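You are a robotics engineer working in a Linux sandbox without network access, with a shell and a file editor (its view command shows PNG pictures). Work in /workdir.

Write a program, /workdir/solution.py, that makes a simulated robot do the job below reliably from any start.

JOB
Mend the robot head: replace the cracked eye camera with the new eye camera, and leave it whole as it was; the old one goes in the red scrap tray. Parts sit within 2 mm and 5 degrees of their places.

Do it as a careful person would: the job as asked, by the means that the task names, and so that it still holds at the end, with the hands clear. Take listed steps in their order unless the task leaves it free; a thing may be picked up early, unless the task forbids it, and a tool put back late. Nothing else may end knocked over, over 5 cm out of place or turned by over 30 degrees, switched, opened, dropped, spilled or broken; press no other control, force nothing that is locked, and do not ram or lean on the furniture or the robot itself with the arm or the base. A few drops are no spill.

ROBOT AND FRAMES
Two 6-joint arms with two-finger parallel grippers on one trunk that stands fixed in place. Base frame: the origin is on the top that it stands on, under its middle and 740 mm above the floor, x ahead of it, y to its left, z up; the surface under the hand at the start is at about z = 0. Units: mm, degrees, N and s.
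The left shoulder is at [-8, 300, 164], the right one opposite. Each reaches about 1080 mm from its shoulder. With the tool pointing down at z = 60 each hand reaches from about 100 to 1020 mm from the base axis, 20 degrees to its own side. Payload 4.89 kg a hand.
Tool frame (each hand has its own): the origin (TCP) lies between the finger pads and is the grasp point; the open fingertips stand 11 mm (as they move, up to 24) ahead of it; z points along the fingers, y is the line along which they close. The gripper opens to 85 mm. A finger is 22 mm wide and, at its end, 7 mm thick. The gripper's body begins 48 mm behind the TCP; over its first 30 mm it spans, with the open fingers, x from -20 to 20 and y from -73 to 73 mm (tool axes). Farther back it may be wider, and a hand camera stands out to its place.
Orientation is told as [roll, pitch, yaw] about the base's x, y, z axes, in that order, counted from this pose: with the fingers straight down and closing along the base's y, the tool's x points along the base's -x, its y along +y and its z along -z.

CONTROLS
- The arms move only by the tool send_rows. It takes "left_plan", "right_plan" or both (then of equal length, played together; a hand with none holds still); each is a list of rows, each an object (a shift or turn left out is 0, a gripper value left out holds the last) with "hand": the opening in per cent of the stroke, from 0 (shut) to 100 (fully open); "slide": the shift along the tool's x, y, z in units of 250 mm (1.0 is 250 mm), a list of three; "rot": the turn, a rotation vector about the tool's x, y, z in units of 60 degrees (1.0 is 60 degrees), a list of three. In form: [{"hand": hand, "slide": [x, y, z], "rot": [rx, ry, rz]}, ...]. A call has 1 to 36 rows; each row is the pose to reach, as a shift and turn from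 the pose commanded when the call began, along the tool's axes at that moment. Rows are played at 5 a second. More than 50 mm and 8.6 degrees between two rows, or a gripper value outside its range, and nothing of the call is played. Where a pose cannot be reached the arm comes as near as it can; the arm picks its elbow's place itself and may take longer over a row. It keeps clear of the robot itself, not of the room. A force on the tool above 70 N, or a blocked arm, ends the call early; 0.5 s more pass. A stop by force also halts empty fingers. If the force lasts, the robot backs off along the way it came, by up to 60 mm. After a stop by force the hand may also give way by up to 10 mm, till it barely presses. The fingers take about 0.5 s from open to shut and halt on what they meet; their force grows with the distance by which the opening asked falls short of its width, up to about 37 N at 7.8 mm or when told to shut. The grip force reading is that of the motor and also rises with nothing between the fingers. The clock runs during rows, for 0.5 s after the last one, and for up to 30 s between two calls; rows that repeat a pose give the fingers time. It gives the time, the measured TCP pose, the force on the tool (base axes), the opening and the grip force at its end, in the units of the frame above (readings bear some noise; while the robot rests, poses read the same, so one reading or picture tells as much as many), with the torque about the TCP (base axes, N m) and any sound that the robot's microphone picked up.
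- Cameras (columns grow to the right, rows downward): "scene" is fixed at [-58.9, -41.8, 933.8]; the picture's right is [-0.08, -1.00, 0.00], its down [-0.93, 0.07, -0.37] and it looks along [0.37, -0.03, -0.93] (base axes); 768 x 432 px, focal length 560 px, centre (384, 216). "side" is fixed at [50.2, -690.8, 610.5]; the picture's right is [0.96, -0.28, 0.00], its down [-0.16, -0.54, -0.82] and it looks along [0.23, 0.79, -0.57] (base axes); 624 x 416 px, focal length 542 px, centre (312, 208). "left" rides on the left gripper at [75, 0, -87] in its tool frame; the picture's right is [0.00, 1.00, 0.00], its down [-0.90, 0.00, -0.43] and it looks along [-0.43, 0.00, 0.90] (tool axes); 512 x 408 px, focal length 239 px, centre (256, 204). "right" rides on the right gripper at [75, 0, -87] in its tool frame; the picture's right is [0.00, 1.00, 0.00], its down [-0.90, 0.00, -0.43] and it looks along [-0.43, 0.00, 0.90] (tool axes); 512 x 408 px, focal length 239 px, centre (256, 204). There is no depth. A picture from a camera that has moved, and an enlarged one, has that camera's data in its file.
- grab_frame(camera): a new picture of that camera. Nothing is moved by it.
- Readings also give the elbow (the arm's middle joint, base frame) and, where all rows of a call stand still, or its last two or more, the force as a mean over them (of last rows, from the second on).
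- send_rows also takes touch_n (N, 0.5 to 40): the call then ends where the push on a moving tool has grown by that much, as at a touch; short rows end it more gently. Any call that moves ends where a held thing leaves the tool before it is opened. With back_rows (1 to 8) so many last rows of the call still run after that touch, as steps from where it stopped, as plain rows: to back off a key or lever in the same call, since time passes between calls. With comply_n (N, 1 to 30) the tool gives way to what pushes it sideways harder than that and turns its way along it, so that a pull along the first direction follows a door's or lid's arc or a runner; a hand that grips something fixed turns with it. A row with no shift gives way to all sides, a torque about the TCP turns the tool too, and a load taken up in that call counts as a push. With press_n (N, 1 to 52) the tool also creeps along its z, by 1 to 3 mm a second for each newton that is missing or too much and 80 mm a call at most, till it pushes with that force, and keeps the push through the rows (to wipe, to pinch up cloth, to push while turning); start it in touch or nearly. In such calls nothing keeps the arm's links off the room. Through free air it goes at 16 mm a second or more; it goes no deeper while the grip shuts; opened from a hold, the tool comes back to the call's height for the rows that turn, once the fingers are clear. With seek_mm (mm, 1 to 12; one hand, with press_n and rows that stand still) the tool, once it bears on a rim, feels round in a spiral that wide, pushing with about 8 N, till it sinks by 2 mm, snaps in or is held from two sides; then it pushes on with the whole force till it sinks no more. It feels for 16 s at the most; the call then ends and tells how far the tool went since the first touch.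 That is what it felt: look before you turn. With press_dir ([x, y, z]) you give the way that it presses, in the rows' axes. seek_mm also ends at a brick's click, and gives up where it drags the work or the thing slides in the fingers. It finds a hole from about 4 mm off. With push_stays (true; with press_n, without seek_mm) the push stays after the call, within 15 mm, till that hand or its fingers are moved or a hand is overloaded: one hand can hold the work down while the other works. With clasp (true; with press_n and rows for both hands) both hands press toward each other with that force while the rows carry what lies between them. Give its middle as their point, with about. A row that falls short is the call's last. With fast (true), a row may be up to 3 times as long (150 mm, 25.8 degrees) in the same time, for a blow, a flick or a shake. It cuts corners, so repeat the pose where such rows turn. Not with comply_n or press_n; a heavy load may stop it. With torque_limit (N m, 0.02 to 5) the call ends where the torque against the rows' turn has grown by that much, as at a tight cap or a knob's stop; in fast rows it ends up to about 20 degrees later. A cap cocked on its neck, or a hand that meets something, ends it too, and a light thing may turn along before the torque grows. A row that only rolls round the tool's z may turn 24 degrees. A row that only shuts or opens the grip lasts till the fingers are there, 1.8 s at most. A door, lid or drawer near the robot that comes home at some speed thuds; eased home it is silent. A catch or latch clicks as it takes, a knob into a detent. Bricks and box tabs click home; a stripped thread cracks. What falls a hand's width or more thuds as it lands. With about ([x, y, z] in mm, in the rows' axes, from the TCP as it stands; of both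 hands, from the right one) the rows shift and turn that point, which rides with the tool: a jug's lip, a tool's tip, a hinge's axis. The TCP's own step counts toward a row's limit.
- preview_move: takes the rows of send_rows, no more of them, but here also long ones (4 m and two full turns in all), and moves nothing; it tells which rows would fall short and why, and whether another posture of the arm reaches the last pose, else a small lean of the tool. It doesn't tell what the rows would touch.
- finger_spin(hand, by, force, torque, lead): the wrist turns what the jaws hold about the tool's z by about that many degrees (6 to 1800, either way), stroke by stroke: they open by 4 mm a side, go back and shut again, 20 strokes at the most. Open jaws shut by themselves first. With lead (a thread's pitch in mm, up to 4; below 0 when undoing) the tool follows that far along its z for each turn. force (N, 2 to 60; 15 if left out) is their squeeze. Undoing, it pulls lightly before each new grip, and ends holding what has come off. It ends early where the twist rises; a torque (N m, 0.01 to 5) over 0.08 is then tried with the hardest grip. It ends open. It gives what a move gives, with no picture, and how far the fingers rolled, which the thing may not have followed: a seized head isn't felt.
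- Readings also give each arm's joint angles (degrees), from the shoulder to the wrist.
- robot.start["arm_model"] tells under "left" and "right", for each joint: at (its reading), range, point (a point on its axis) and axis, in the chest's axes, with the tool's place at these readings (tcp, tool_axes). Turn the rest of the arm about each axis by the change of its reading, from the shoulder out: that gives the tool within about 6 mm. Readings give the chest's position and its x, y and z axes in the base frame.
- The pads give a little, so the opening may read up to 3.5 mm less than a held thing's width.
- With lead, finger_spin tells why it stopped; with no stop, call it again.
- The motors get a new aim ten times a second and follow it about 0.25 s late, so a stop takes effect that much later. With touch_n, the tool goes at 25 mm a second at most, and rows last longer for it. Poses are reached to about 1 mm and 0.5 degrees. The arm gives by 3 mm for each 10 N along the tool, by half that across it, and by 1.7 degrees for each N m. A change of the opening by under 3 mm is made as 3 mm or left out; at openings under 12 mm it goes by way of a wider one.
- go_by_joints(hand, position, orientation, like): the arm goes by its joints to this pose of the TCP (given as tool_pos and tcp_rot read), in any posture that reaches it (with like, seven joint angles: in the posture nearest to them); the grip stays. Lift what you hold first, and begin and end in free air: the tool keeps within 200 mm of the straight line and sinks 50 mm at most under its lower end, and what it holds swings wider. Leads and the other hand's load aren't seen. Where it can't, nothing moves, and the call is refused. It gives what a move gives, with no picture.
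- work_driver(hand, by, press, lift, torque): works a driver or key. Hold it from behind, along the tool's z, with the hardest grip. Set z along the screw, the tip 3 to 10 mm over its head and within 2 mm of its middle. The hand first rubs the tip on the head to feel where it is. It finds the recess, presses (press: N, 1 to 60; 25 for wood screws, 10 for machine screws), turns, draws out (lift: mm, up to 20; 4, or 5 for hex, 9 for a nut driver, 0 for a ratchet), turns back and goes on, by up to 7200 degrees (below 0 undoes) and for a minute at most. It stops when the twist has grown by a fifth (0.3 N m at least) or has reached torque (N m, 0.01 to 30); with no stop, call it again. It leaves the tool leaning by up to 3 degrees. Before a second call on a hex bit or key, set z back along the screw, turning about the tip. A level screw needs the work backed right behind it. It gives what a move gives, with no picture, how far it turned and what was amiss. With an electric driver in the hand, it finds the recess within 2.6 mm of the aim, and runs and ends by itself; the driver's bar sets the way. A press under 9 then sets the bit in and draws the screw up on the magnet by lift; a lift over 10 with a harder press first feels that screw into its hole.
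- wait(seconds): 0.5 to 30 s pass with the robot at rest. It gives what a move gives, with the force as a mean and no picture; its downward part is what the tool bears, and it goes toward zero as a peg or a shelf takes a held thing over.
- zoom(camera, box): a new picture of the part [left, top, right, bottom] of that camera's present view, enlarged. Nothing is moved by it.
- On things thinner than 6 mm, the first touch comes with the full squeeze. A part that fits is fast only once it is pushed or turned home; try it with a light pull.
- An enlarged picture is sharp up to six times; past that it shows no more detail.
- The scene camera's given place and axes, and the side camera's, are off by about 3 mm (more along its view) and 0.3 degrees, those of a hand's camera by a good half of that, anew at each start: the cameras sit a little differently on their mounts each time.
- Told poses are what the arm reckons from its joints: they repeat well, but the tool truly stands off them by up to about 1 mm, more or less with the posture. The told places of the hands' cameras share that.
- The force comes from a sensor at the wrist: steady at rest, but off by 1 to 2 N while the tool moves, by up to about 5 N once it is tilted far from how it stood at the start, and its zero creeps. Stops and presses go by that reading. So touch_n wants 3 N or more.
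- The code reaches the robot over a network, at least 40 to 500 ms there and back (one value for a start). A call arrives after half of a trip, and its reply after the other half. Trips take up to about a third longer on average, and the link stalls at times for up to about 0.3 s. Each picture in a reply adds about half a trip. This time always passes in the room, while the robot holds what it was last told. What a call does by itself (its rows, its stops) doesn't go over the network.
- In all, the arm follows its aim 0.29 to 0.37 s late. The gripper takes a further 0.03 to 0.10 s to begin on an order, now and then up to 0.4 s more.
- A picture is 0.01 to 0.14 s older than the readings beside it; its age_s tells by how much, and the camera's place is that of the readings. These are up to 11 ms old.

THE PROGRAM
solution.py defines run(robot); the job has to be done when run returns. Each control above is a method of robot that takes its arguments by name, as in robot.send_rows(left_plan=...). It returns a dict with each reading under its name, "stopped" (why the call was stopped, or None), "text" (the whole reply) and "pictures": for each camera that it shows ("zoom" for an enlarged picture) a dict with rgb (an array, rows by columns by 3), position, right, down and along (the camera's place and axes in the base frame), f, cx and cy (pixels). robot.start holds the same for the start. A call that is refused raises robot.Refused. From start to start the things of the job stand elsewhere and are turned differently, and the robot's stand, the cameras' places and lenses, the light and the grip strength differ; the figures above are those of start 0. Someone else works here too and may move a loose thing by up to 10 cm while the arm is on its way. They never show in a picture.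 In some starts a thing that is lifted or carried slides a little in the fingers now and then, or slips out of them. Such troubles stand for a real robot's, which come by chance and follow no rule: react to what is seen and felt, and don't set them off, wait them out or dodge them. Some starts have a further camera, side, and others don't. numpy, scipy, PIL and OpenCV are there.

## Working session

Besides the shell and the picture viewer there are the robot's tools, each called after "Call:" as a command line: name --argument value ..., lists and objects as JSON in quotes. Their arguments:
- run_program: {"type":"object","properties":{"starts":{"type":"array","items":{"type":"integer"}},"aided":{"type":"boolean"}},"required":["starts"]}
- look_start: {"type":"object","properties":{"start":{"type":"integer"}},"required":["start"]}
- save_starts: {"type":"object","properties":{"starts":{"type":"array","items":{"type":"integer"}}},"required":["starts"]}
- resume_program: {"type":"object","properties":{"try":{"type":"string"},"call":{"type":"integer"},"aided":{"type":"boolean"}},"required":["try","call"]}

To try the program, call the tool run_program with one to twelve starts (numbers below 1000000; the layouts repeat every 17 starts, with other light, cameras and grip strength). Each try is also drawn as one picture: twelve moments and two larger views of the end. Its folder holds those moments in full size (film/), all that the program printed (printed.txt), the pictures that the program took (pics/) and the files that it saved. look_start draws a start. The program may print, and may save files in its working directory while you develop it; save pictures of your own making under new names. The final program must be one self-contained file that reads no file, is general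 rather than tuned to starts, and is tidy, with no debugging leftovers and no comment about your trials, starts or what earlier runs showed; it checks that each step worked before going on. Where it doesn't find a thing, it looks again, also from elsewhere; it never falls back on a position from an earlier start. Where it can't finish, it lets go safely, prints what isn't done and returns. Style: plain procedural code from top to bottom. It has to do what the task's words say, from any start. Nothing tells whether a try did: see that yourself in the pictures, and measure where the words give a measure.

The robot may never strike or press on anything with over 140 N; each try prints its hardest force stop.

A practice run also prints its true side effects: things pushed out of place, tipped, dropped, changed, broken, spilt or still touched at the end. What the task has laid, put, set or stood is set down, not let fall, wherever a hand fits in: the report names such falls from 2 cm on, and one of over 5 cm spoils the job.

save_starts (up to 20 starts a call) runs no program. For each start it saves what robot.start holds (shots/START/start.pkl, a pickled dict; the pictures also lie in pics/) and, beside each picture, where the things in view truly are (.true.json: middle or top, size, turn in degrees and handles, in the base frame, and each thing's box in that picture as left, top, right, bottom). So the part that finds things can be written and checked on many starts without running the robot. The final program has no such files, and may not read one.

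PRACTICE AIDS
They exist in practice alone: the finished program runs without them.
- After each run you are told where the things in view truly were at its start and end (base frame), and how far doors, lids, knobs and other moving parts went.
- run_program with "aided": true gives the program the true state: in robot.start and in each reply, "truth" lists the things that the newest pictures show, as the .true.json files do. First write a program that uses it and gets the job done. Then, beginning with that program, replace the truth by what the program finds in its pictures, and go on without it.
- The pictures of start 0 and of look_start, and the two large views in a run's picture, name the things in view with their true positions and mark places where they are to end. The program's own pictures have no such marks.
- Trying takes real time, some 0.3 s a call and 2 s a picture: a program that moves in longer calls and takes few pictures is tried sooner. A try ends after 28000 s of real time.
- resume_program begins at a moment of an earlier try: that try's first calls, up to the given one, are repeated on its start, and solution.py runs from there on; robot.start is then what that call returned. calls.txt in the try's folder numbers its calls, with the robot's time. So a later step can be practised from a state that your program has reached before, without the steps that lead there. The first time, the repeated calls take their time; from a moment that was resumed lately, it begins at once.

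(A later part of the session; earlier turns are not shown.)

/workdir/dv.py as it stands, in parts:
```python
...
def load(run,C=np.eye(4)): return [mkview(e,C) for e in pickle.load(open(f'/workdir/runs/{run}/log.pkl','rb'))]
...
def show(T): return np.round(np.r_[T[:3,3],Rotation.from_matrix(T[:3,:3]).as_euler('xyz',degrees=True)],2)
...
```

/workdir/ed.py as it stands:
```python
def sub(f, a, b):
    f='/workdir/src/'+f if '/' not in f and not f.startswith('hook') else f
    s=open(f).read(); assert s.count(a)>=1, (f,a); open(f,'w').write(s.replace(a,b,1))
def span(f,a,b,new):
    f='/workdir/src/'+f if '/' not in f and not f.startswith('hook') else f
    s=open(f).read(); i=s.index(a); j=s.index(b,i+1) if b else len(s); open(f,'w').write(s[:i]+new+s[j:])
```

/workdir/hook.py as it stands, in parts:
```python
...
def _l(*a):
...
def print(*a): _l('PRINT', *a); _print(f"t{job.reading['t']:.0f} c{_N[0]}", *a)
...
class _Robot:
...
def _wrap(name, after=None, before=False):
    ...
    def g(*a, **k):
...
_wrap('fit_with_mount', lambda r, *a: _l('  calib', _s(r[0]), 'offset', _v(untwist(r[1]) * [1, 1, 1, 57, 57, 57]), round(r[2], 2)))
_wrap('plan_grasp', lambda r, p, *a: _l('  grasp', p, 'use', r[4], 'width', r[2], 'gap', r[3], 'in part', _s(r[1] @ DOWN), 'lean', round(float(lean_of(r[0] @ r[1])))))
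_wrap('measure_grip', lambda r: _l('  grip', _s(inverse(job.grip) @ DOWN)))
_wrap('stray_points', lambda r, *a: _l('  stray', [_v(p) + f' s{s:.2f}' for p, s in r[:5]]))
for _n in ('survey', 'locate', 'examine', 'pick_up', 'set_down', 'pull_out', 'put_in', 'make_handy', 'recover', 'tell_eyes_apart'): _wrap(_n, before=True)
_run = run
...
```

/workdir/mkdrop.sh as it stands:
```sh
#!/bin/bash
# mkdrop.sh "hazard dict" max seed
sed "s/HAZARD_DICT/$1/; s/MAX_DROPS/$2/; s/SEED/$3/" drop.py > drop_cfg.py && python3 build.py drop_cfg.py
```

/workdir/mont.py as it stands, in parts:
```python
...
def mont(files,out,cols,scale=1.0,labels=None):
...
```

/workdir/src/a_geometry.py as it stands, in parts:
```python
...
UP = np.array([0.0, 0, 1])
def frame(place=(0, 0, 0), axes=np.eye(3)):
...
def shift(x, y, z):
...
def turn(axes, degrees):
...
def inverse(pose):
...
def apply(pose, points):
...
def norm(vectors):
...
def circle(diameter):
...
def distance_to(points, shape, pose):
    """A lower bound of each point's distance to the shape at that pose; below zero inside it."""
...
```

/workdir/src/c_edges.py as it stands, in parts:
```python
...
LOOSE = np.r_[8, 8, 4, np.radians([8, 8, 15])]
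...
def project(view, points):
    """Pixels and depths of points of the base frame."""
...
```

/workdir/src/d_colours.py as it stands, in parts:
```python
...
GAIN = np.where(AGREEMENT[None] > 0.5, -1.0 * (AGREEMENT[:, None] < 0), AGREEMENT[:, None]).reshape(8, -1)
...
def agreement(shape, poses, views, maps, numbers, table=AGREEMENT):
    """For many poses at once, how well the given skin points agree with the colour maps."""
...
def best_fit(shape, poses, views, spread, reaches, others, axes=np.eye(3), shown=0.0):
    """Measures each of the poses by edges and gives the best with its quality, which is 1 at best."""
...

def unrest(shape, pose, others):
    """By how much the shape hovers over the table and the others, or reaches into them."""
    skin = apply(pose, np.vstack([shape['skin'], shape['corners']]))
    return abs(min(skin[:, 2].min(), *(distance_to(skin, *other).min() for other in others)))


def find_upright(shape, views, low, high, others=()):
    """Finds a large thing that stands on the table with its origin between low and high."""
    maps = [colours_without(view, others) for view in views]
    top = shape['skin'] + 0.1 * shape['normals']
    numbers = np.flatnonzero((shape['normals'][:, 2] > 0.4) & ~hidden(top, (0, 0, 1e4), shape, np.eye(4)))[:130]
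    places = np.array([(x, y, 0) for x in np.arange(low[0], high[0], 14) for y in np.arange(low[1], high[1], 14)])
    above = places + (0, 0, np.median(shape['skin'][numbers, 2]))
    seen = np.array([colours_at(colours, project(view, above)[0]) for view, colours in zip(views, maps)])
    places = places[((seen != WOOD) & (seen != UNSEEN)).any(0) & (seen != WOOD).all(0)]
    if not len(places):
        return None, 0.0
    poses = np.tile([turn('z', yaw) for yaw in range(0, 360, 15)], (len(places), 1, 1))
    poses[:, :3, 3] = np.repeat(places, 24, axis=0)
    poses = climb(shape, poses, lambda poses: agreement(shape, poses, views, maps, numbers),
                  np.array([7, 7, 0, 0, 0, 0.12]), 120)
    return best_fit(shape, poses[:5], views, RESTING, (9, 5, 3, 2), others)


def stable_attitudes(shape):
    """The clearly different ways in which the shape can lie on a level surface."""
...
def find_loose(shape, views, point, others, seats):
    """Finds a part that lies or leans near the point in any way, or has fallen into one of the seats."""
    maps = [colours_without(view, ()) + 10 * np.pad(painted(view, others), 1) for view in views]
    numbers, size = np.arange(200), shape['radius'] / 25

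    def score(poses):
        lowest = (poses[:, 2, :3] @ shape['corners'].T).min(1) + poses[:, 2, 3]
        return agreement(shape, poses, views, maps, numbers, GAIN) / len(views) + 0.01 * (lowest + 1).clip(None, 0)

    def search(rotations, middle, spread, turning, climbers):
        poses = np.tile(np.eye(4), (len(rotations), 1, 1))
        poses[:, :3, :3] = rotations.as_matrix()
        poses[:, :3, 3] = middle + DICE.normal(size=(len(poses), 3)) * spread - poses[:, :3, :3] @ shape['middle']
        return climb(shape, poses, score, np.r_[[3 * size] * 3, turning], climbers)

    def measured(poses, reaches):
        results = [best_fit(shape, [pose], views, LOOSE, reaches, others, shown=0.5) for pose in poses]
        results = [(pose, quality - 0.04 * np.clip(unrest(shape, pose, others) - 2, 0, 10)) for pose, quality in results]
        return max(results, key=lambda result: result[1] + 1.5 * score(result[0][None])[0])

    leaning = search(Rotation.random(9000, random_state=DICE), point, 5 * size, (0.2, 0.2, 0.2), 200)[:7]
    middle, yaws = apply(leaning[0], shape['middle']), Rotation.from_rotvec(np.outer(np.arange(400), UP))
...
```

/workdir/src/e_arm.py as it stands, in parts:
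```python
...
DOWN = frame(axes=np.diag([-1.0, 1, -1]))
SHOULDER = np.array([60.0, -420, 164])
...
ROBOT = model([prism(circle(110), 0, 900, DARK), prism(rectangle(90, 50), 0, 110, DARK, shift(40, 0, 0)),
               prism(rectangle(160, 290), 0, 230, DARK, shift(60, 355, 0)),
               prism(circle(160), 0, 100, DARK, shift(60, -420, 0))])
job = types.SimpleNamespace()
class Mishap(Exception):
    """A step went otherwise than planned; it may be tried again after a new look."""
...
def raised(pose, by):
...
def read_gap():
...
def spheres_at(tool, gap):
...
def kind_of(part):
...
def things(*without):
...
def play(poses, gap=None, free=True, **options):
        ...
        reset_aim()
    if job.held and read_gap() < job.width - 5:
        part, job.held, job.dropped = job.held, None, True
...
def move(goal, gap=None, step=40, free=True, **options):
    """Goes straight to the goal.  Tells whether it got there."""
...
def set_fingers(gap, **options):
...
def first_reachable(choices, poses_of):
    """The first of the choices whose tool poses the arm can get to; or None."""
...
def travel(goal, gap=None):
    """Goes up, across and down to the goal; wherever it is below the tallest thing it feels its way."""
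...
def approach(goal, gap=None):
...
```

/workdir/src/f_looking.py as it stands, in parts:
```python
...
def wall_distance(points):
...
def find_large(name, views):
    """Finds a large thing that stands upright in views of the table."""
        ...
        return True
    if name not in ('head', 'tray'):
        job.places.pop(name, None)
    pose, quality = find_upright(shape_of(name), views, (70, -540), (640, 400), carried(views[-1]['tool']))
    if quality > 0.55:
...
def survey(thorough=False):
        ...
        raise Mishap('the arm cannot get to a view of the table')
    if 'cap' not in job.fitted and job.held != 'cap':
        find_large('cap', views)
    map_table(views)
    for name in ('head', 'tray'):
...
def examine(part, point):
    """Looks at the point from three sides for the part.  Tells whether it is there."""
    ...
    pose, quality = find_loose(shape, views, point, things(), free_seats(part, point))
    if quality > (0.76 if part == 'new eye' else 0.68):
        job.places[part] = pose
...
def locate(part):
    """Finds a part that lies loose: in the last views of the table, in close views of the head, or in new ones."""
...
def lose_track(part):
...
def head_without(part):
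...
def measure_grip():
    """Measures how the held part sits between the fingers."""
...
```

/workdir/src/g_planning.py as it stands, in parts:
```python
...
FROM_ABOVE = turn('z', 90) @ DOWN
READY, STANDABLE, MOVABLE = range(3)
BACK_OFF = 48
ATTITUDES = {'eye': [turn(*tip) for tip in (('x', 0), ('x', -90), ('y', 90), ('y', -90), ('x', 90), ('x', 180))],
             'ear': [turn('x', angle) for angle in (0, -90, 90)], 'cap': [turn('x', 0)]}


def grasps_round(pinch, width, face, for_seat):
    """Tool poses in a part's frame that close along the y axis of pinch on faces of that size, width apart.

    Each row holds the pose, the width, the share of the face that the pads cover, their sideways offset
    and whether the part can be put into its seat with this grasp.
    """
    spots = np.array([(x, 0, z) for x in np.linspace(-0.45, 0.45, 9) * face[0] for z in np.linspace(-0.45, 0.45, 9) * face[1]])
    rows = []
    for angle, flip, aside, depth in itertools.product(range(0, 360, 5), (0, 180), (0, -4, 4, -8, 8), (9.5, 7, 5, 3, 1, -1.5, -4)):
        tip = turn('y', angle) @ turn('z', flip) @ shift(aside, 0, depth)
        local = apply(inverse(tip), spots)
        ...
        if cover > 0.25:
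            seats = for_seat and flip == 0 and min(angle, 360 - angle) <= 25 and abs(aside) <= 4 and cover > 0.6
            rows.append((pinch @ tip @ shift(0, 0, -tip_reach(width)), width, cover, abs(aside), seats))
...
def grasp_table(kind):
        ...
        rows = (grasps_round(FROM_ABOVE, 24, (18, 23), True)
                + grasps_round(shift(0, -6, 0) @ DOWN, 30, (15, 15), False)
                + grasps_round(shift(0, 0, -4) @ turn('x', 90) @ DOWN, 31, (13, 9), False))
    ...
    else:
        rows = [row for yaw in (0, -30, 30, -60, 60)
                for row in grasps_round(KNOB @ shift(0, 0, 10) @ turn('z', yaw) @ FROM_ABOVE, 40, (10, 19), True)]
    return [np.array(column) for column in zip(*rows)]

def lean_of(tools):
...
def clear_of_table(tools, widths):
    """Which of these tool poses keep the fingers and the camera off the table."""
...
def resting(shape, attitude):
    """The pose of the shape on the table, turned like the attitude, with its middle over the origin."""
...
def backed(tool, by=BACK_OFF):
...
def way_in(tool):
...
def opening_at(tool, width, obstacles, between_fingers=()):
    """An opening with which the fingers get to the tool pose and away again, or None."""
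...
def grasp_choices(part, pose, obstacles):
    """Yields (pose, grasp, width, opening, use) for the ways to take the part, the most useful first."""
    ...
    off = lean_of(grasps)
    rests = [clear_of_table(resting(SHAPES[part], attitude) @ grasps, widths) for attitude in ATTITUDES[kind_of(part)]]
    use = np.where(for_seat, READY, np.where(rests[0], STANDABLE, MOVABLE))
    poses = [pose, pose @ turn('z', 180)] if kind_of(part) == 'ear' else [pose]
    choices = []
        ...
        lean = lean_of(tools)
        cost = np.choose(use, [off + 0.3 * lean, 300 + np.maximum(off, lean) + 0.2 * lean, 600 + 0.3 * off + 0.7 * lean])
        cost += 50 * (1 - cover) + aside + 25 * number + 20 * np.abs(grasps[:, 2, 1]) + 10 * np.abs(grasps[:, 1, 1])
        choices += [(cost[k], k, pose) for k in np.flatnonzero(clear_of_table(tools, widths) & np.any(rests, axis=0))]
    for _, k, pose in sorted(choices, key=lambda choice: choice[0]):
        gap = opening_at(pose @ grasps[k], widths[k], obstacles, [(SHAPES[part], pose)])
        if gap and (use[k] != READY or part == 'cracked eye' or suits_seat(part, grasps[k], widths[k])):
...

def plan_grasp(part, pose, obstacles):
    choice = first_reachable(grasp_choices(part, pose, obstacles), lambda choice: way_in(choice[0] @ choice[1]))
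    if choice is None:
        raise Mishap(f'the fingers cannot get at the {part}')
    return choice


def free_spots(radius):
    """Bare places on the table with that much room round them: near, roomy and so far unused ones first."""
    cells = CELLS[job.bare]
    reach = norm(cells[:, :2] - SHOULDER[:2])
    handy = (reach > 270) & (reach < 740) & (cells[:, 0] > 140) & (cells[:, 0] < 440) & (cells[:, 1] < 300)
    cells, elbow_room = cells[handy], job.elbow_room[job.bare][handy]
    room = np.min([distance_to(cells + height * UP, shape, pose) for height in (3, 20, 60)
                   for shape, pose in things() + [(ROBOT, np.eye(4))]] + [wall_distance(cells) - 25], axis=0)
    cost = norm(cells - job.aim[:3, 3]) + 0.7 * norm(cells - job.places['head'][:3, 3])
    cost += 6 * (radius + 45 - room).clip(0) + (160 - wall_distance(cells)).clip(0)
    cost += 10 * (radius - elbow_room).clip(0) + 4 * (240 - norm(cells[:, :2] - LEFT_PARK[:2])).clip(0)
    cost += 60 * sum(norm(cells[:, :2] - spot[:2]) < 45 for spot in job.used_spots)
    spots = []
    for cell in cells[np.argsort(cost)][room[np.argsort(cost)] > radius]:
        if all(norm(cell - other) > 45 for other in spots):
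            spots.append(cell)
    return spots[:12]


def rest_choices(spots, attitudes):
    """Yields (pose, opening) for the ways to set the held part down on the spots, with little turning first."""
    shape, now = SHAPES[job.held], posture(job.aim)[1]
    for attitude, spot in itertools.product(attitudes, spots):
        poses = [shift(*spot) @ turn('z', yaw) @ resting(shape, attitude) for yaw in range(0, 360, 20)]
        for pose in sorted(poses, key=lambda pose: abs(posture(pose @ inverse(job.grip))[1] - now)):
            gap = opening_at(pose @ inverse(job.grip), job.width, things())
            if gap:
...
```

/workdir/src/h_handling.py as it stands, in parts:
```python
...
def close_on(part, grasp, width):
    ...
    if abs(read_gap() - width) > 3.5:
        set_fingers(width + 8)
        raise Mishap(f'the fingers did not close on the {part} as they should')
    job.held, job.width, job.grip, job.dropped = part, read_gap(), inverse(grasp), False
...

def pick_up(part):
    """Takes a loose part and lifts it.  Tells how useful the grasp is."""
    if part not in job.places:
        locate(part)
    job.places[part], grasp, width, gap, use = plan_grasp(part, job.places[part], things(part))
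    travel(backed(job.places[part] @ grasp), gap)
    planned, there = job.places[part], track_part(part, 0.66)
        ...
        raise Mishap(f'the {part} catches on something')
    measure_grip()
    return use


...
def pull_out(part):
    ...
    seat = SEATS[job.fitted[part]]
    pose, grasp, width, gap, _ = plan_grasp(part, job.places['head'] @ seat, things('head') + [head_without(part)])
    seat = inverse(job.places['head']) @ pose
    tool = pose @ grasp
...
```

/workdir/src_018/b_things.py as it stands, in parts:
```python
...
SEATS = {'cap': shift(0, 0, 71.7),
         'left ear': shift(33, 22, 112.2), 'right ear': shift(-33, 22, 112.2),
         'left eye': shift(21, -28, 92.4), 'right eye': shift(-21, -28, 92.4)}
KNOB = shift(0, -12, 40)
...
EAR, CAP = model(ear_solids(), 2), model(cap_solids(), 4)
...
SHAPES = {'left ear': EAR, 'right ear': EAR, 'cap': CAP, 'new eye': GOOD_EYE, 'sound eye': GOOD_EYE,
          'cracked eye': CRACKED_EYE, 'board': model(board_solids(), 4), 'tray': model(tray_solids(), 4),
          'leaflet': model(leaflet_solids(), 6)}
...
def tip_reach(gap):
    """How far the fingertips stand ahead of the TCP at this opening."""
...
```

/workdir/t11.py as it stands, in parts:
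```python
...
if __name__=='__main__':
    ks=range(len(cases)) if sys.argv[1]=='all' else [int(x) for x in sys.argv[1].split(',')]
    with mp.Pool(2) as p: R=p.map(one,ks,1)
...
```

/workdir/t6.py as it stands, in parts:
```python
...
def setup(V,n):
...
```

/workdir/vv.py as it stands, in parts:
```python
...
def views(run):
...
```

```bash
cd /workdir && cat > mc.py <<'EOF'
# Monte Carlo: how often can a dropped part be gripped
from t6 import *
import multiprocessing as mp
def states():
    S=[]
    for run in ['017_start0','017_start2','017_start4','017_start5','017_start8','017_start13','019_start20','019_start23','019_start27','019_start28','019_start32','015_start7','015_start9','015_start16','015_start14','015_start1']:
        V=pickle.load(open(f'runs/{run}/views.pkl','rb'))
        s=next(s for s in (pickle.loads(v['state']) for v in V) if s['held']=='cracked eye'); S.append(s)
    return S
def sample(s,seed):
    R=np.random.default_rng(seed); vars(job).clear(); vars(job).update(pickle.loads(pickle.dumps(s))); job.held=None; job.bumps=[]
    part=['cracked eye','new eye','left ear'][seed%3]; sh=SHAPES[part]
    a=(job.places['head']@SEATS[job.seat_of[part]])[:3,3]; b=job.places['tray' if part=='cracked eye' else part][:3,3]; job.places.pop(part,None)
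    A=[x for x in stable_attitudes(sh) if np.abs(x.inv().apply(UP)).max()>0.83 and x.inv().apply(UP)[2]>(-0.9 if part=='left ear' else -2)]
    while True:
        p=a+(b-a)*np.clip(R.uniform(-.2,1.1),0,1)+R.normal(size=3)*55
        for z in (0,4,10.6,11.5):
            P=shift(p[0],p[1],z)@turn('z',R.uniform(0,360))@resting(sh,frame(axes=A[R.integers(len(A))].as_matrix()))
            d=min(distance_to(apply(P,sh['skin']),*t).min() for t in things()+[(ROBOT,np.eye(4))])
            if d>-0.3 and (z==0 or d<0.5): return part,P
def one(a):
    part,P=sample(S[a%len(S)],a); job.places[part]=P
    c=next(grasp_choices(part,P,things(part)),None)
    extra=next(push_choices(part),None) is not None if c is None and 'push_choices' in globals() else None
    return a,part,P,c is not None,extra,apply(inverse(job.places['head']),P[:3,3])
if __name__=='__main__':
    S=states(); pickle.dump(S,open('states.pkl','wb'))
    with mp.Pool(2) as p: R=p.map(one,range(int(sys.argv[1])),4)
    print('graspable',np.mean([r[3] for r in R]),'or pushable',np.mean([bool(r[3] or r[4]) for r in R]))
    for a,part,P,ok,extra,h in R:
        if not ok and not extra: print(a,part,P[:3,3].round(),'up',P[2,:3].round(1),'in head',h[:2].round())
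EOF
export OMP_NUM_THREADS=1 OPENBLAS_NUM_THREADS=1; time python3 mc.py 400
```

```text
Traceback (most recent call last):
  File "/workdir/mc.py", line 27, in <module>
    S=states(); pickle.dump(S,open('states.pkl','wb'))
  File "/workdir/mc.py", line 8, in states
    s=next(s for s in (pickle.loads(v['state']) for v in V) if s['held']=='cracked eye'); S.append(s)
StopIteration

real	0m2.179s
user	0m0.701s
sys	0m1.361s
```

```bash
cd /workdir && sed -i "s/s=next(s for s in (pickle.loads(v\['state'\]) for v in V) if s\['held'\]=='cracked eye'); S.append(s)/S+=[s for s in (pickle.loads(v['state']) for v in V) if s['held']=='cracked eye'][:1]/" mc.py; export OMP_NUM_THREADS=1 OPENBLAS_NUM_THREADS=1; time python3 mc.py 400
```

```text
graspable 0.76 or pushable 0.76
5 left ear [273. -34.  30.] up [ 0.9 -0.  -0.4] in head [-21.  68.]
8 left ear [ 192. -245.   18.] up [ 0.9 -0.  -0.4] in head [160.  28.]
14 left ear [276. -89.  18.] up [ 0.9 -0.  -0.4] in head [56. 97.]
16 new eye [209. -61.  23.] up [-0.  0. -1.] in head [ 40. -67.]
20 left ear [355. -18.  18.] up [-0.9 -0.  -0.4] in head [ 11. 145.]
29 left ear [291. -78.  18.] up [-0.9 -0.  -0.4] in head [ 41. 109.]
32 left ear [314. -47.  18.] up [ 0. -1.  0.] in head [43. 68.]
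38 left ear [ 240. -194.   18.] up [-0.9 -0.  -0.4] in head [90. 17.]
40 new eye [167.  -9.  12.] up [-1.  0.  0.] in head [  8. -95.]
41 left ear [357.  74.  18.] up [ 0.9 -0.  -0.4] in head [-85. 137.]
47 left ear [319. -66.  18.] up [-0.9 -0.  -0.4] in head [62. 62.]
50 left ear [303.   1.  18.] up [-0.9 -0.  -0.4] in head [-33. 113.]
53 left ear [ 230. -115.   18.] up [ 0. -1.  0.] in head [ 51. -51.]
56 left ear [352. 146.  18.] up [-0.9 -0.  -0.4] in head [-156.  155.]
57 cracked eye [ 296. -134.   22.] up [1. 0. 0.] in head [ 10. -76.]
59 left ear [385. 106.  18.] up [ 0.9 -0.  -0.4] in head [-161.  151.]
65 left ear [256.  -3.  18.] up [ 0.9 -0.  -0.4] in head [-55.  71.]
70 new eye [198. -11.  23.] up [-1.  0.  0.] in head [  8. -63.]
77 left ear [305. 177.  18.] up [-0.9 -0.  -0.4] in head [-157.  169.]
84 cracked eye [261. -44.  12.] up [-1.  0.  0.] in head [-15. -86.]
95 left ear [302.  55.  18.] up [-0.9 -0.  -0.4] in head [-79. 142.]
98 left ear [  66. -130.   18.] up [-0.9 -0.  -0.4] in head [ 190. -140.]
101 left ear [226. 106.  18.] up [-0.9 -0.  -0.4] in head [-156.   23.]
104 left ear [361. -17.  18.] up [ 0.9 -0.  -0.4] in head [-36. 160.]
107 left ear [346. -79.  18.] up [ 0.9 -0.  -0.4] in head [87. 80.]
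110 left ear [352.  50.  18.] up [-0.9 -0.  -0.4] in head [-47. 180.]
113 left ear [175. -97.  18.] up [-0.9 -0.  -0.4] in head [  83. -100.]
116 left ear [261.  24.  18.] up [ 0.  1. -0.] in head [-67.  30.]
122 left ear [314.  39.  18.] up [ 0.9 -0.  -0.4] in head [-31. 110.]
125 left ear [178. -33.  18.] up [-0.9 -0.  -0.4] in head [-75. -10.]
126 cracked eye [262.  47.  19.] up [0. 0. 1.] in head [-71.  68.]
128 left ear [  94. -208.   18.] up [-0.9 -0.  -0.4] in head [215. -60.]
137 left ear [310.  18.  18.] up [-0.9 -0.  -0.4] in head [-15.  96.]
140 left ear [427. -95.  18.] up [-0.9 -0.  -0.4] in head [116. 163.]
143 left ear [ 241. -217.   18.] up [ 0.9 -0.  -0.4] in head [103.  36.]
146 left ear [313.  47.  18.] up [-0.9 -0.  -0.4] in head [-73.  87.]
152 left ear [280. -82.  30.] up [-0.9 -0.  -0.4] in head [57. 21.]
155 left ear [ 293. -147.    6.] up [ 0. -1.  0.] in head [85. 22.]
158 left ear [ 166. -220.   18.] up [-0.9 -0.  -0.4] in head [166.  -7.]
159 cracked eye [244. -99.  22.] up [-1.  0.  0.] in head [ 42. -83.]
164 left ear [ 248. -157.   17.] up [ 0. -1.  0.] in head [129.  88.]
171 cracked eye [ 294. -109.   23.] up [-0.  0. -1.] in head [ 61. -21.]
172 new eye [155.  61.  21.] up [0. 1. 0.] in head [ 24. -98.]
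173 left ear [ 132. -167.   18.] up [-0.9 -0.  -0.4] in head [161. -70.]
182 left ear [329.  42.  18.] up [-0.9 -0.  -0.4] in head [-27. 124.]
185 left ear [270. -47.  18.] up [ 0.  1. -0.] in head [-12.  59.]
188 left ear [ 240. -149.   30.] up [-0.9 -0.  -0.4] in head [ 63. -19.]
194 left ear [404.  -1.  18.] up [-0.9 -0.  -0.4] in head [-63. 197.]
203 left ear [147. -92.  18.] up [ 0.9 -0.  -0.4] in head [ 102. -120.]
209 left ear [415.  69.  18.] up [ 0.9 -0.  -0.4] in head [-133.  190.]
212 left ear [288. 218.  18.] up [ 0.9 -0.  -0.4] in head [-200.  174.]
218 left ear [  90. -129.   18.] up [-0.9 -0.  -0.4] in head [ 171. -126.]
221 left ear [383. 127.  18.] up [ 0.9 -0.  -0.4] in head [-128.  178.]
224 left ear [282. -66.  18.] up [ 0.9 -0.  -0.4] in head [32. 97.]
225 cracked eye [183. -46.  32.] up [0. 1. 0.] in head [ 14. -81.]
227 left ear [352. -45.  18.] up [ 0.9 -0.  -0.4] in head [ 61. 102.]
230 left ear [311. -17.  18.] up [ 0.9 -0.  -0.4] in head [-14. 110.]
233 left ear [373. -85.  30.] up [-0.9 -0.  -0.4] in head [-82.  11.]
239 left ear [82. 56. 12.] up [0. 0. 1.] in head [ -33. -128.]
242 left ear [283.  97.  18.] up [ 0.9 -0.  -0.4] in head [-97. 111.]
258 cracked eye [235. -51.  12.] up [1. 0. 0.] in head [ -1. -85.]
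266 left ear [354. -40.  18.] up [ 0.9 -0.  -0.4] in head [22. 98.]
272 left ear [386.   8.  18.] up [ 0.9 -0.  -0.4] in head [ 31. 158.]
275 left ear [432.   5.  18.] up [ 0.9 -0.  -0.4] in head [ 36. 222.]
281 left ear [319. -53.  30.] up [ 0.9 -0.  -0.4] in head [23. 61.]
293 left ear [ 123. -163.   18.] up [-0.9 -0.  -0.4] in head [165. -78.]
296 left ear [223.   7.  30.] up [-0.9 -0.  -0.4] in head [-64. -12.]
299 left ear [332.  34.  18.] up [-0.9 -0.  -0.4] in head [-78. 119.]
308 left ear [ 165. -182.   18.] up [ 0.9 -0.  -0.4] in head [143. -38.]
310 new eye [204.  -3.  23.] up [-0.  0. -1.] in head [  1. -58.]
311 left ear [336. -64.  30.] up [ 0.9 -0.  -0.4] in head [40. 73.]
314 left ear [315.   8.  18.] up [-0.9 -0.  -0.4] in head [-48. 110.]
319 new eye [140. -28.  19.] up [0. 0. 1.] in head [ -17. -116.]
323 left ear [344. -28.   6.] up [ 0.  1. -0.] in head [-92. -52.]
326 left ear [ 277. -153.    6.] up [ 0. -1.  0.] in head [105. -10.]
329 left ear [227. -96.  18.] up [-0.9 -0.  -0.4] in head [75. 51.]
330 cracked eye [221. -36.  23.] up [-1.  0.  0.] in head [-20. -63.]
335 left ear [226.  -1.  30.] up [ 0.9 -0.  -0.4] in head [-74.  48.]
337 new eye [166.  25.  23.] up [-1.  0.  0.] in head [ 31. -61.]
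338 left ear [ 235. -139.   18.] up [ 0.  1. -0.] in head [ 62. -30.]
344 left ear [316. -37.  18.] up [ 0.9 -0.  -0.4] in head [ -5. 121.]
347 left ear [ 313. -143.    6.] up [ 0.  1. -0.] in head [127.  19.]
350 left ear [405.  -7.  18.] up [-0.9 -0.  -0.4] in head [ 31. 193.]
353 left ear [138. -19.   6.] up [ 0. -1.  0.] in head [  66. -184.]
356 left ear [307. -36.  18.] up [ 0.  1. -0.] in head [ 3. 55.]
359 left ear [291.  51.  18.] up [-0.9 -0.  -0.4] in head [-83.  74.]
364 new eye [165. -56.  11.] up [-0.  0. -1.] in head [ 13. -95.]
365 left ear [340. -18.  18.] up [-0.9 -0.  -0.4] in head [  3. 132.]
368 left ear [ 174. -106.    6.] up [ 0.  1. -0.] in head [ 90. -93.]
374 left ear [250. -32.  18.] up [ 0.  1. -0.] in head [ 8. 57.]
377 left ear [225.  28.  18.] up [ 0. -1.  0.] in head [-65.  26.]
380 left ear [186. -59.  18.] up [ 0.  1. -0.] in head [-48. -18.]
383 left ear [ 156. -154.   18.] up [ 0.9 -0.  -0.4] in head [133. -66.]
388 new eye [248. -89.  23.] up [-0.  0. -1.] in head [  5. -70.]
395 left ear [153. -90.  24.] up [0. 0. 1.] in head [-40. -63.]
398 left ear [ 110. -240.   18.] up [ 0.9 -0.  -0.4] in head [222. -25.]
real	0m53.603s
user	1m41.300s
sys	0m0.778s
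```

```bash
cd /workdir && python3 - <<'EOF'
from t6 import *
V=views('019_start29'); P=shift(300.4,-140.4,58.8)@turn('xyz',(179.8,0,161.3))
ims=[]
for n in (41,42,43):
    v=V[n]; g=np.stack(np.meshgrid(np.arange(-60,60,.25),np.arange(-54,54,.25),0,indexing='xy'),-1)[:,:,0]
    px=project(v,apply(P,g.reshape(-1,3)))[0].reshape(*g.shape[:2],2).astype(np.float32)-.5
    im=cv2.remap(v['rgb'],px,None,cv2.INTER_CUBIC)
    for x in (-52,-49,49,52): im[200:230,int((x+60)*4)]=(0,255,0)
    ims.append(im)
mont(ims,'m1.png',3)
EOF
```

```text
(no output)
```

View /workdir/m1.png

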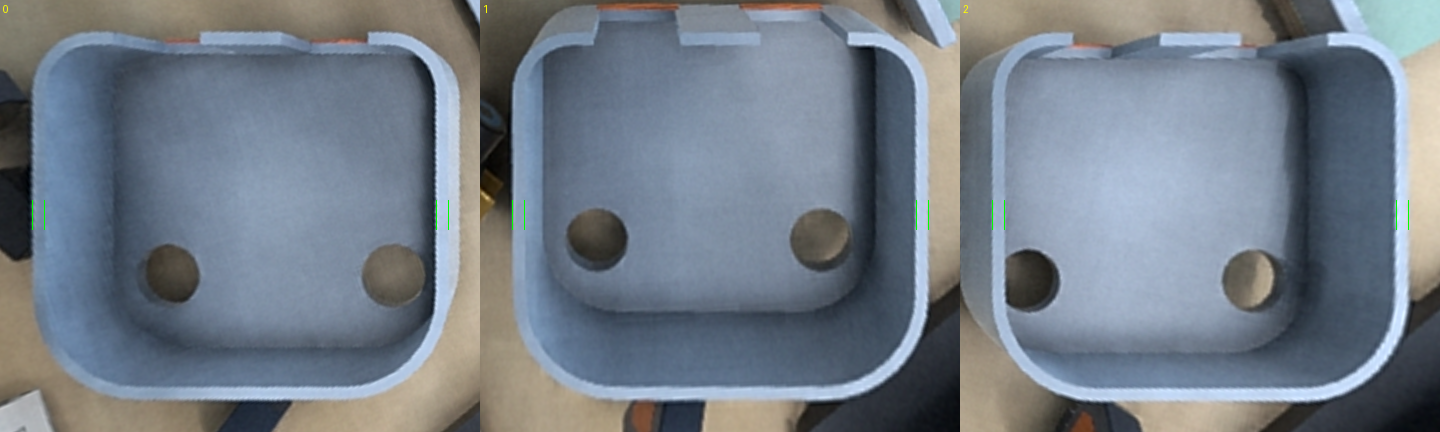

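```bash
cd /workdir && cat > e1.py <<'EOF'
from ed import *
# cap wall grasps
sub('g_planning.py',"'cap': [turn('x', 0)]}","\n             'cap': [turn(*tip) for tip in (('x', 0), ('x', -90), ('y', 90), ('y', -90), ('x', 90))]}")
sub('g_planning.py',"for angle in (0, -90, 90)], \n","for angle in (0, -90, 90)],\n")
sub('g_planning.py',"BACK_OFF = 48\n","BACK_OFF, WALL = 48, 3\n")
sub('g_planning.py',"def grasps_round(pinch, width, face, for_seat):","def grasps_round(pinch, width, face, for_seat=False, angles=range(-180, 180, 5)):")
span('g_planning.py',"    spots = np.array([(x, 0, z)","        tip = turn(","""    shares = np.linspace(-0.45, 0.45, 9)
    spots, rows = np.array([(x, 0, z) for x in shares * face[0] for z in shares * face[1]]), []
    asides, depths = (0, -4, 4, -8, 8), (9.5, 7, 5, 3, 1, -1.5, -4)
    for angle, flip, aside, depth in itertools.product(angles, (0, 180), asides, depths):
""")
sub('g_planning.py',"min(angle, 360 - angle) <= 25","abs(angle) <= 25")
s=open('src/g_planning.py').read().replace("), False)","))"); open('src/g_planning.py','w').write(s)
sub('g_planning.py',"""        rows = [row for yaw in (0, -30, 30, -60, 60)
                for row in grasps_round(KNOB @ shift(0, 0, 10) @ turn('z', yaw) @ FROM_ABOVE, 40, (10, 19), True)]
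""","""        rows = [row for yaw in (0, -30, 30, -60, 60, -90, 90)
                for row in grasps_round(KNOB @ shift(0, 0, 10) @ turn('z', yaw) @ FROM_ABOVE, 40, (10, 19), True)]
        for wall in shift(0, 44.5, 10), shift(50.5, -5, 10) @ turn('z', 90), shift(-50.5, -5, 10) @ turn('z', 90):
            rows += grasps_round(wall, WALL, (24, 20), angles=range(-55, 56, 5))
""")
sub('g_planning.py',"obstacles, [(SHAPES[part], pose)])","obstacles, [(SHAPES[part], pose)] if widths[k] > WALL else [])")
span('g_planning.py',"def plan_grasp(","def free_spots",'''def plan_grasp(part, pose, obstacles):
    return first_reachable(grasp_choices(part, pose, obstacles), lambda choice: way_in(choice[0] @ choice[1]))


def room_round(points, obstacles):
    """How much room there is for the hand at these places."""
    return np.min([distance_to(points + height * UP, *thing) for height in (3, 20, 60)
                   for thing in obstacles + [(ROBOT, np.eye(4))]] + [wall_distance(points) - 25], axis=0)


def push_choices(part):
    """Yields (start, end, opening) for pushes with the fingertips that bring the part to roomier ground."""
    shape, pose, obstacles = SHAPES[part], job.places[part], things(part)
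    skin, middle = apply(pose, shape['skin']), apply(pose, shape['middle'])
    low, high = skin[:, 2].min(), skin[:, 2].max()
    ways, far = np.c_[circle(2), np.zeros(24)], 75 if low < 15 else 30
    behind = (ways @ (middle - skin).T).max(1)
    cost = 0.4 * behind - room_round(middle + far * ways, obstacles).clip(None, 70)
    cost += (260 - norm((middle + far * ways - SHOULDER)[:, :2])).clip(0)
    for number in np.argsort(cost):
        way = ways[number]
        if all(distance_to(skin + share * far * way, *thing).min() > -1 for share in (0.1, 0.4) for thing in obstacles):
            for attitude in PUSHING:
                start = shift(*middle - (behind[number] + 17) * way) @ attitude @ shift(0, 0, -tip_reach(0))
                fingers = spheres_at(start, 6)
                start = raised(start, (0.4 * low + 0.6 * high) - (fingers[:, 2] - fingers[:, 3]).min())
                gap = opening_at(start, 0, obstacles, [(shape, pose)])
                path = [shift(*share * far * way) @ start for share in (0.3, 0.6, 1)]
                if gap and all(opening_at(tool, gap - 5.5, obstacles) for tool in path):
                    yield start, path[-1], gap


''')
sub('g_planning.py',"""    room = np.min([distance_to(cells + height * UP, shape, pose) for height in (3, 20, 60)
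                   for shape, pose in things() + [(ROBOT, np.eye(4))]] + [wall_distance(cells) - 25], axis=0)
""","    room = room_round(cells, things())\n")
sub('g_planning.py',"\n\n\ndef grasps_round","""
PUSHING = [turn('z', toward) @ turn('y', lean) @ turn('z', yaw - toward) @ DOWN for lean in (0, 25, 50)
           for toward in range(0, 360, 45 if lean else 360) for yaw in (0, 45, -45, 90, -90, 135, -135, 180)]


def grasps_round""")
span('h_handling.py',"def pick_up(","    travel(backed(job.places[part] @ grasp), gap)",'''def push_aside(part):
    """Pushes a loose part gently to another place and finds it again."""
    choice = first_reachable(push_choices(part), lambda choice: [*way_in(choice[0]), choice[1], backed(choice[1])])
    if choice is None:
        raise Mishap(f'the fingers cannot get at the {part}')
    start, end, gap = choice
    travel(backed(start), gap)
    approach(start)
    if not move(end, step=6, free=False, touch_n=6):
        job.bumps = job.bumps[-3:] + [start]
    pushed = job.aim[:3, 3] - start[:3, 3]
    move(backed(job.aim), step=12, free=False, touch_n=10)
    if not examine(part, lose_track(part) + 0.85 * pushed):
        raise Mishap(f'the {part} is not where it was pushed')


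def grasp_for(part):
    """Plans how to take a loose part.  Where it lies too awkwardly, it is first pushed aside."""
    if part not in job.places:
        locate(part)
    for _ in range(4):
        choice = plan_grasp(part, job.places[part], things(part))
        if choice:
            return choice
        push_aside(part)
    raise Mishap(f'the fingers cannot get at the {part}')


def pick_up(part):
    """Takes a loose part and lifts it."""
    job.places[part], grasp, width, gap, _ = grasp_for(part)
''')
sub('h_handling.py',"    measure_grip()\n    return use\n","    measure_grip()\n")
sub('h_handling.py',"""    pose, grasp, width, gap, _ = plan_grasp(part, job.places['head'] @ seat, things('head') + [head_without(part)])
""","""    choice = plan_grasp(part, job.places['head'] @ seat, things('head') + [head_without(part)])
    if choice is None:
        raise Mishap(f'the fingers cannot get at the {part}')
    pose, grasp, width, gap, _ = choice
""")
sub('h_handling.py',"> 3.5:\n        set_fingers(width + 8)","> min(3.5, 0.7 * width):\n        set_fingers(width + 8)")
sub('e_arm.py',"read_gap() < job.width - 5:","read_gap() < max(job.width - 5, job.width / 2):")
sub('i_job.py',"""            if part not in job.places:
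                locate(part)
            if plan_grasp(part, job.places[part], things(part))[4] == READY:""","""            if grasp_for(part)[4] == READY:""")
# large things keep their last pose; the cap is found like the other parts
sub('f_looking.py',"    if name not in ('head', 'tray'):\n        job.places.pop(name, None)\n","")
sub('f_looking.py',"    if 'cap' not in job.fitted and job.held != 'cap':\n        find_large('cap', views)\n","")
sub('hook.py',"_wrap('plan_grasp', lambda r, p, *a: _l(","_wrap('plan_grasp', lambda r, p, *a: r and _l(")
sub('hook.py',"'examine', ","'examine', 'push_aside', ")
EOF
python3 e1.py; sed -i "s/        if not ok and not extra: print/        if not ok and not extra and h[2]>-99 and P[2,3]<(9 if part=='left ear' else 99) and np.min(np.abs(h[:2]-[0,-7.6])-[65,66.5])>-99 and np.max(np.abs(h[:2]-[0,-7.6])-[65,66.5])>0: print/" mc.py; export OMP_NUM_THREADS=1 OPENBLAS_NUM_THREADS=1; time python3 mc.py 300 | head -24; cat > t13.py <<'EOF'
from t6 import *
V=views('019_start32'); setup(V,79); P=job.places['cracked eye']
t=time.time(); C=list(itertools.islice(push_choices('cracked eye'),40)); print(len(C),time.time()-t)
for c in C[:3]: print(show(c[0]@DOWN),(c[1]-c[0])[:3,3],c[2])
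V=views('019_start29'); setup(V,54); P=job.places['cap']
C=list(itertools.islice(grasp_choices('cap',P,things('cap')),3))
for c in C: print(show(c[0]@c[1]@DOWN),show(c[1]),c[2:])
for A in ATTITUDES['cap']:
  P=shift(330,-330,0)@resting(CAP,A); c=next(grasp_choices('cap',P,things('cap'))); print(show(c[0]@c[1]@DOWN),c[2:])
EOF
python3 t13.py
```

```text
graspable 0.7733333333333333 or pushable 0.9566666666666667
40 new eye [167.  -9.  12.] up [-1.  0.  0.] in head [  8. -95.]
57 cracked eye [ 296. -134.   22.] up [1. 0. 0.] in head [ 10. -76.]
84 cracked eye [261. -44.  12.] up [-1.  0.  0.] in head [-15. -86.]
172 new eye [155.  61.  21.] up [0. 1. 0.] in head [ 24. -98.]
225 cracked eye [183. -46.  32.] up [0. 1. 0.] in head [ 14. -81.]
258 cracked eye [235. -51.  12.] up [1. 0. 0.] in head [ -1. -85.]
0 3.216313600540161
[ 349.13 -154.08   62.11   -0.02  -29.83 -108.68] [-50.5    2.7   -3.33   0.   -30.    90.  ] (np.int64(3), np.int64(14), np.int64(2))
[ 344.2  -168.66   62.07   -0.02   30.17 -108.7 ] [-50.5  -12.7   -3.33  -0.    30.    90.  ] (np.int64(3), np.int64(14), np.int64(2))
[ 344.2  -168.66   62.07    0.02  -30.17   71.3 ] [-50.5  -12.7   -3.33   0.   -30.   -90.  ] (np.int64(3), np.int64(14), np.int64(2))
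[ 330.   -341.4    63.49    0.      0.     90.  ] (np.int64(40), np.int64(51), np.int64(0))
[ 330.   -294.25   67.89   -0.     45.     90.  ] (np.int64(40), np.int64(51), np.int64(1))
[ 363.8  -341.4    64.44    0.     35.      0.  ] (np.int64(40), np.int64(51), np.int64(1))
[ 299.14 -341.4    66.36    0.    -10.      0.  ] (np.int64(40), np.int64(51), np.int64(2))
[ 330.   -364.83   46.41    0.    -40.     90.  ] (np.int64(40), np.int64(51), np.int64(1))
real	1m1.561s
user	1m56.097s
sys	0m1.962s
```

```bash
cd /workdir && cat > e1.py <<'EOF'
from ed import *
span('g_planning.py',"    rests = [clear_of_table(","    poses = [pose, pose @ turn","""    rests = [resting(SHAPES[part], attitude) @ grasps for attitude in ATTITUDES[kind_of(part)]]
    rests = np.array([np.where(clear_of_table(tools, widths), lean_of(tools), np.inf) for tools in rests])
    use, least = np.where(for_seat, READY, np.where(rests[0] < 90, STANDABLE, MOVABLE)), rests.min(0)
""")
span('g_planning.py',"        cost = np.choose(use,","    for _, k, pose in sorted(choices","""        cost = np.choose(use, [off + 0.3 * lean, 300 + np.maximum(off, lean) + 0.2 * lean,
                               600 + 0.3 * off + 0.7 * np.maximum(least, lean)])
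        cost += 50 * (1 - cover) + aside + 25 * number + 20 * np.abs(grasps[:, 2, 1]) + 10 * np.abs(grasps[:, 1, 1])
        choices += [(cost[k], k, pose) for k in np.flatnonzero(clear_of_table(tools, widths) & (least < 90))]
""")
EOF
python3 e1.py; cat > t9.py <<'EOF'
# collects the examine cases of logged runs
from t6 import *
import re
cases=pickle.load(open('cases.pkl','rb')); have={c['run'] for c in cases}; n0=len(cases)
for d in sorted(glob.glob('/workdir/runs/019_start*')+glob.glob('/workdir/runs/0[2-9]?_start*')):
    run=d.split('/')[-1]
    if run in have: continue
    try: L=open(d+'/log.txt').read().splitlines(); open(d+'/views.pkl')
    except: continue
    V=None; part=None; k=0
    for i,l in enumerate(L):
        m=re.search(r'> examine (.*)',l)
        if m: part=m.group(1).strip(); continue
        m=re.search(r'fit (.*) views \[(.*)\] q ([-\d.]+) -> (.*) moved',l)
        if m and part and kind_of(m.group(1))==kind_of(part) and k<9:
            if V is None: V=pickle.load(open(d+'/views.pkl','rb'))
            ns=[int(x) for x in m.group(2).split(',')]; k+=1
            cases.append(dict(run=run,part=part,ns=ns,views=[V[k] for k in ns],truth=[V[k]['truth'] for k in ns])); part=None
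pickle.dump(cases,open('cases.pkl','wb')); print(n0,len(cases))
EOF
python3 t9.py; export OMP_NUM_THREADS=1 OPENBLAS_NUM_THREADS=1; sed -i "s/ks=range(len(cases)) if sys.argv\[1\]=='all' else/ks=range(int(sys.argv[1][4:] or 0),len(cases)) if sys.argv[1][:4] in('all','from') else/" t11.py; time python3 t11.py from215
```

```text
215 245
237 019_start32 left ear MISS 0.24 [ 212. -143.  139.] [ 229. -140.  107.] tilt 90 t 2.782
Counter({'hit': 25, 'none': 4, 'MISS': 1}) mean time 3.1641384760538735
[0.77 0.78 0.78 0.78 0.81 0.83 0.83 0.83 0.85 0.86 0.87 0.87] [-0.41 -0.    0.03  0.56]
real	0m51.468s
user	1m34.991s
sys	0m2.507s
```

```bash
cd /workdir && cat > e1.py <<'EOF'
from ed import *
span('d_colours.py',"def unrest(","def find_upright",'')
span('d_colours.py',"    numbers, size = np.arange(200)","    def search(","""    numbers, size = np.arange(200), shape['radius'] / 25
    spacing, hull = 2.5 * size, shape['corners'][ConvexHull(shape['corners']).vertices]
    grid = point + spacing * (np.indices((45, 45, 45)).reshape(3, -1).T - 22)
    room = np.min([grid[:, 2], *(distance_to(grid, *other) for other in others)], axis=0).reshape(45, 45, 45)
    feelers = np.vstack([hull[::len(hull) // 30 + 1], shape['skin'][:20]])

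    def air(poses):
        \"\"\"How far the part hovers over the table and the others in these poses; below zero it reaches into them.\"\"\"
        cells = (poses[:, :3, :3] @ feelers.T + poses[:, :3, 3:] - point[:, None]) / spacing + 22
        return ndimage.map_coordinates(room, cells.swapaxes(0, 1), order=1, mode='nearest').min(1)

    def score(poses):
        height = air(poses)
        unrest = (-1 - height).clip(0) + (height - 2).clip(0, 4)
        return agreement(shape, poses, views, maps, numbers, GAIN) / len(views) - 0.01 * unrest

""")
span('d_colours.py',"        results = [best_fit(shape, [pose], views, LOOSE, reaches, others, shown=0.5)","    leaning = search(","""        poses, quality = map(np.array, zip(*(best_fit(shape, [pose], views, LOOSE, reaches, others, shown=0.5)
                                             for pose in poses)))
        quality -= 0.04 * (np.abs(air(poses)) - 2 * size).clip(0, 10)
        best = np.argmax(quality + 1.5 * score(poses))
        return poses[best], quality[best]

""")
EOF
python3 e1.py; export OMP_NUM_THREADS=1 OPENBLAS_NUM_THREADS=1; time python3 t11.py 237,237,237,237,238,238,239,239,170,170,0,41,163,165,83; grep -n "019_start32 left" /dev/null; python3 -c "
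import pickle;C=pickle.load(open('cases.pkl','rb'));print([(k,c['part'],c['ns'][0]) for k,c in enumerate(C) if c['run']=='019_start32'])"
```

```text
237 019_start32 left ear hit 0.95 [ 212. -143.  139.] [ 212. -144.  138.] tilt 7 t 3.836
237 019_start32 left ear hit 0.95 [ 212. -143.  139.] [ 212. -144.  138.] tilt 7 t 3.915
237 019_start32 left ear hit 0.96 [ 212. -143.  139.] [ 212. -144.  138.] tilt 7 t 3.544
237 019_start32 left ear hit 0.96 [ 212. -143.  139.] [ 212. -144.  138.] tilt 7 t 3.695
238 019_start32 left ear none 0.55 [ 212. -143.  139.] [176. -86.  35.] tilt 114 t 3.243
238 019_start32 left ear none 0.55 [ 212. -143.  139.] [176. -86.  35.] tilt 114 t 3.282
239 019_start32 left ear hit 0.95 [ 212. -143.  139.] [ 212. -143.  139.] tilt 7 t 3.668
239 019_start32 left ear hit 0.95 [ 212. -143.  139.] [ 212. -143.  139.] tilt 7 t 3.699
170 018_start10 cracked eye FALSE 0.72 [185. 141.  16.] [276. -73.  27.] tilt 134 t 3.783
170 018_start10 cracked eye FALSE 0.72 [185. 141.  16.] [276. -73.  27.] tilt 134 t 3.847
0 015_start0 new eye hit 0.89 [ 221. -233.   14.] [ 221. -233.   13.] tilt 73 t 3.745
41 016_start0 new eye hit 0.89 [ 221. -233.   14.] [ 221. -233.   14.] tilt 73 t 3.728
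163 018_start10 cracked eye hit 0.83 [185. 141.  16.] [184. 142.  16.] tilt 90 t 3.459
165 018_start10 cracked eye hit 0.84 [185. 141.  16.] [184. 142.  16.] tilt 90 t 3.617
83 016_start11 cracked eye hit 0.8 [250. 156.  16.] [251. 155.  16.] tilt 32 t 3.954
Counter({'hit': 11, 'none': 2, 'FALSE': 2}) mean time 3.6677817344665526
[0.8  0.83 0.84 0.89 0.89 0.95 0.95 0.95 0.95 0.96 0.96] [0.55 0.55]
[(236, 'new eye', 7), (237, 'left ear', 21), (238, 'left ear', 35), (239, 'left ear', 41), (240, 'cap', 61), (241, 'cracked eye', 76), (242, 'cracked eye', 82), (243, 'cracked eye', 92), (244, 'cracked eye', 102)]
real	0m32.201s
user	0m55.166s
sys	0m2.526s
```

```bash
cd /workdir && python3 - <<'EOF'
from ed import *
sub('f_looking.py',"quality > (0.76 if part == 'new eye' else 0.68)","quality > (0.66 if part == 'cap' else 0.74)")
EOF
./mkdrop.sh "{'left ear': .02, 'right ear': .02, 'cap': .035, 'cracked eye': .035}" 3 1
```

```text
1851 lines
```

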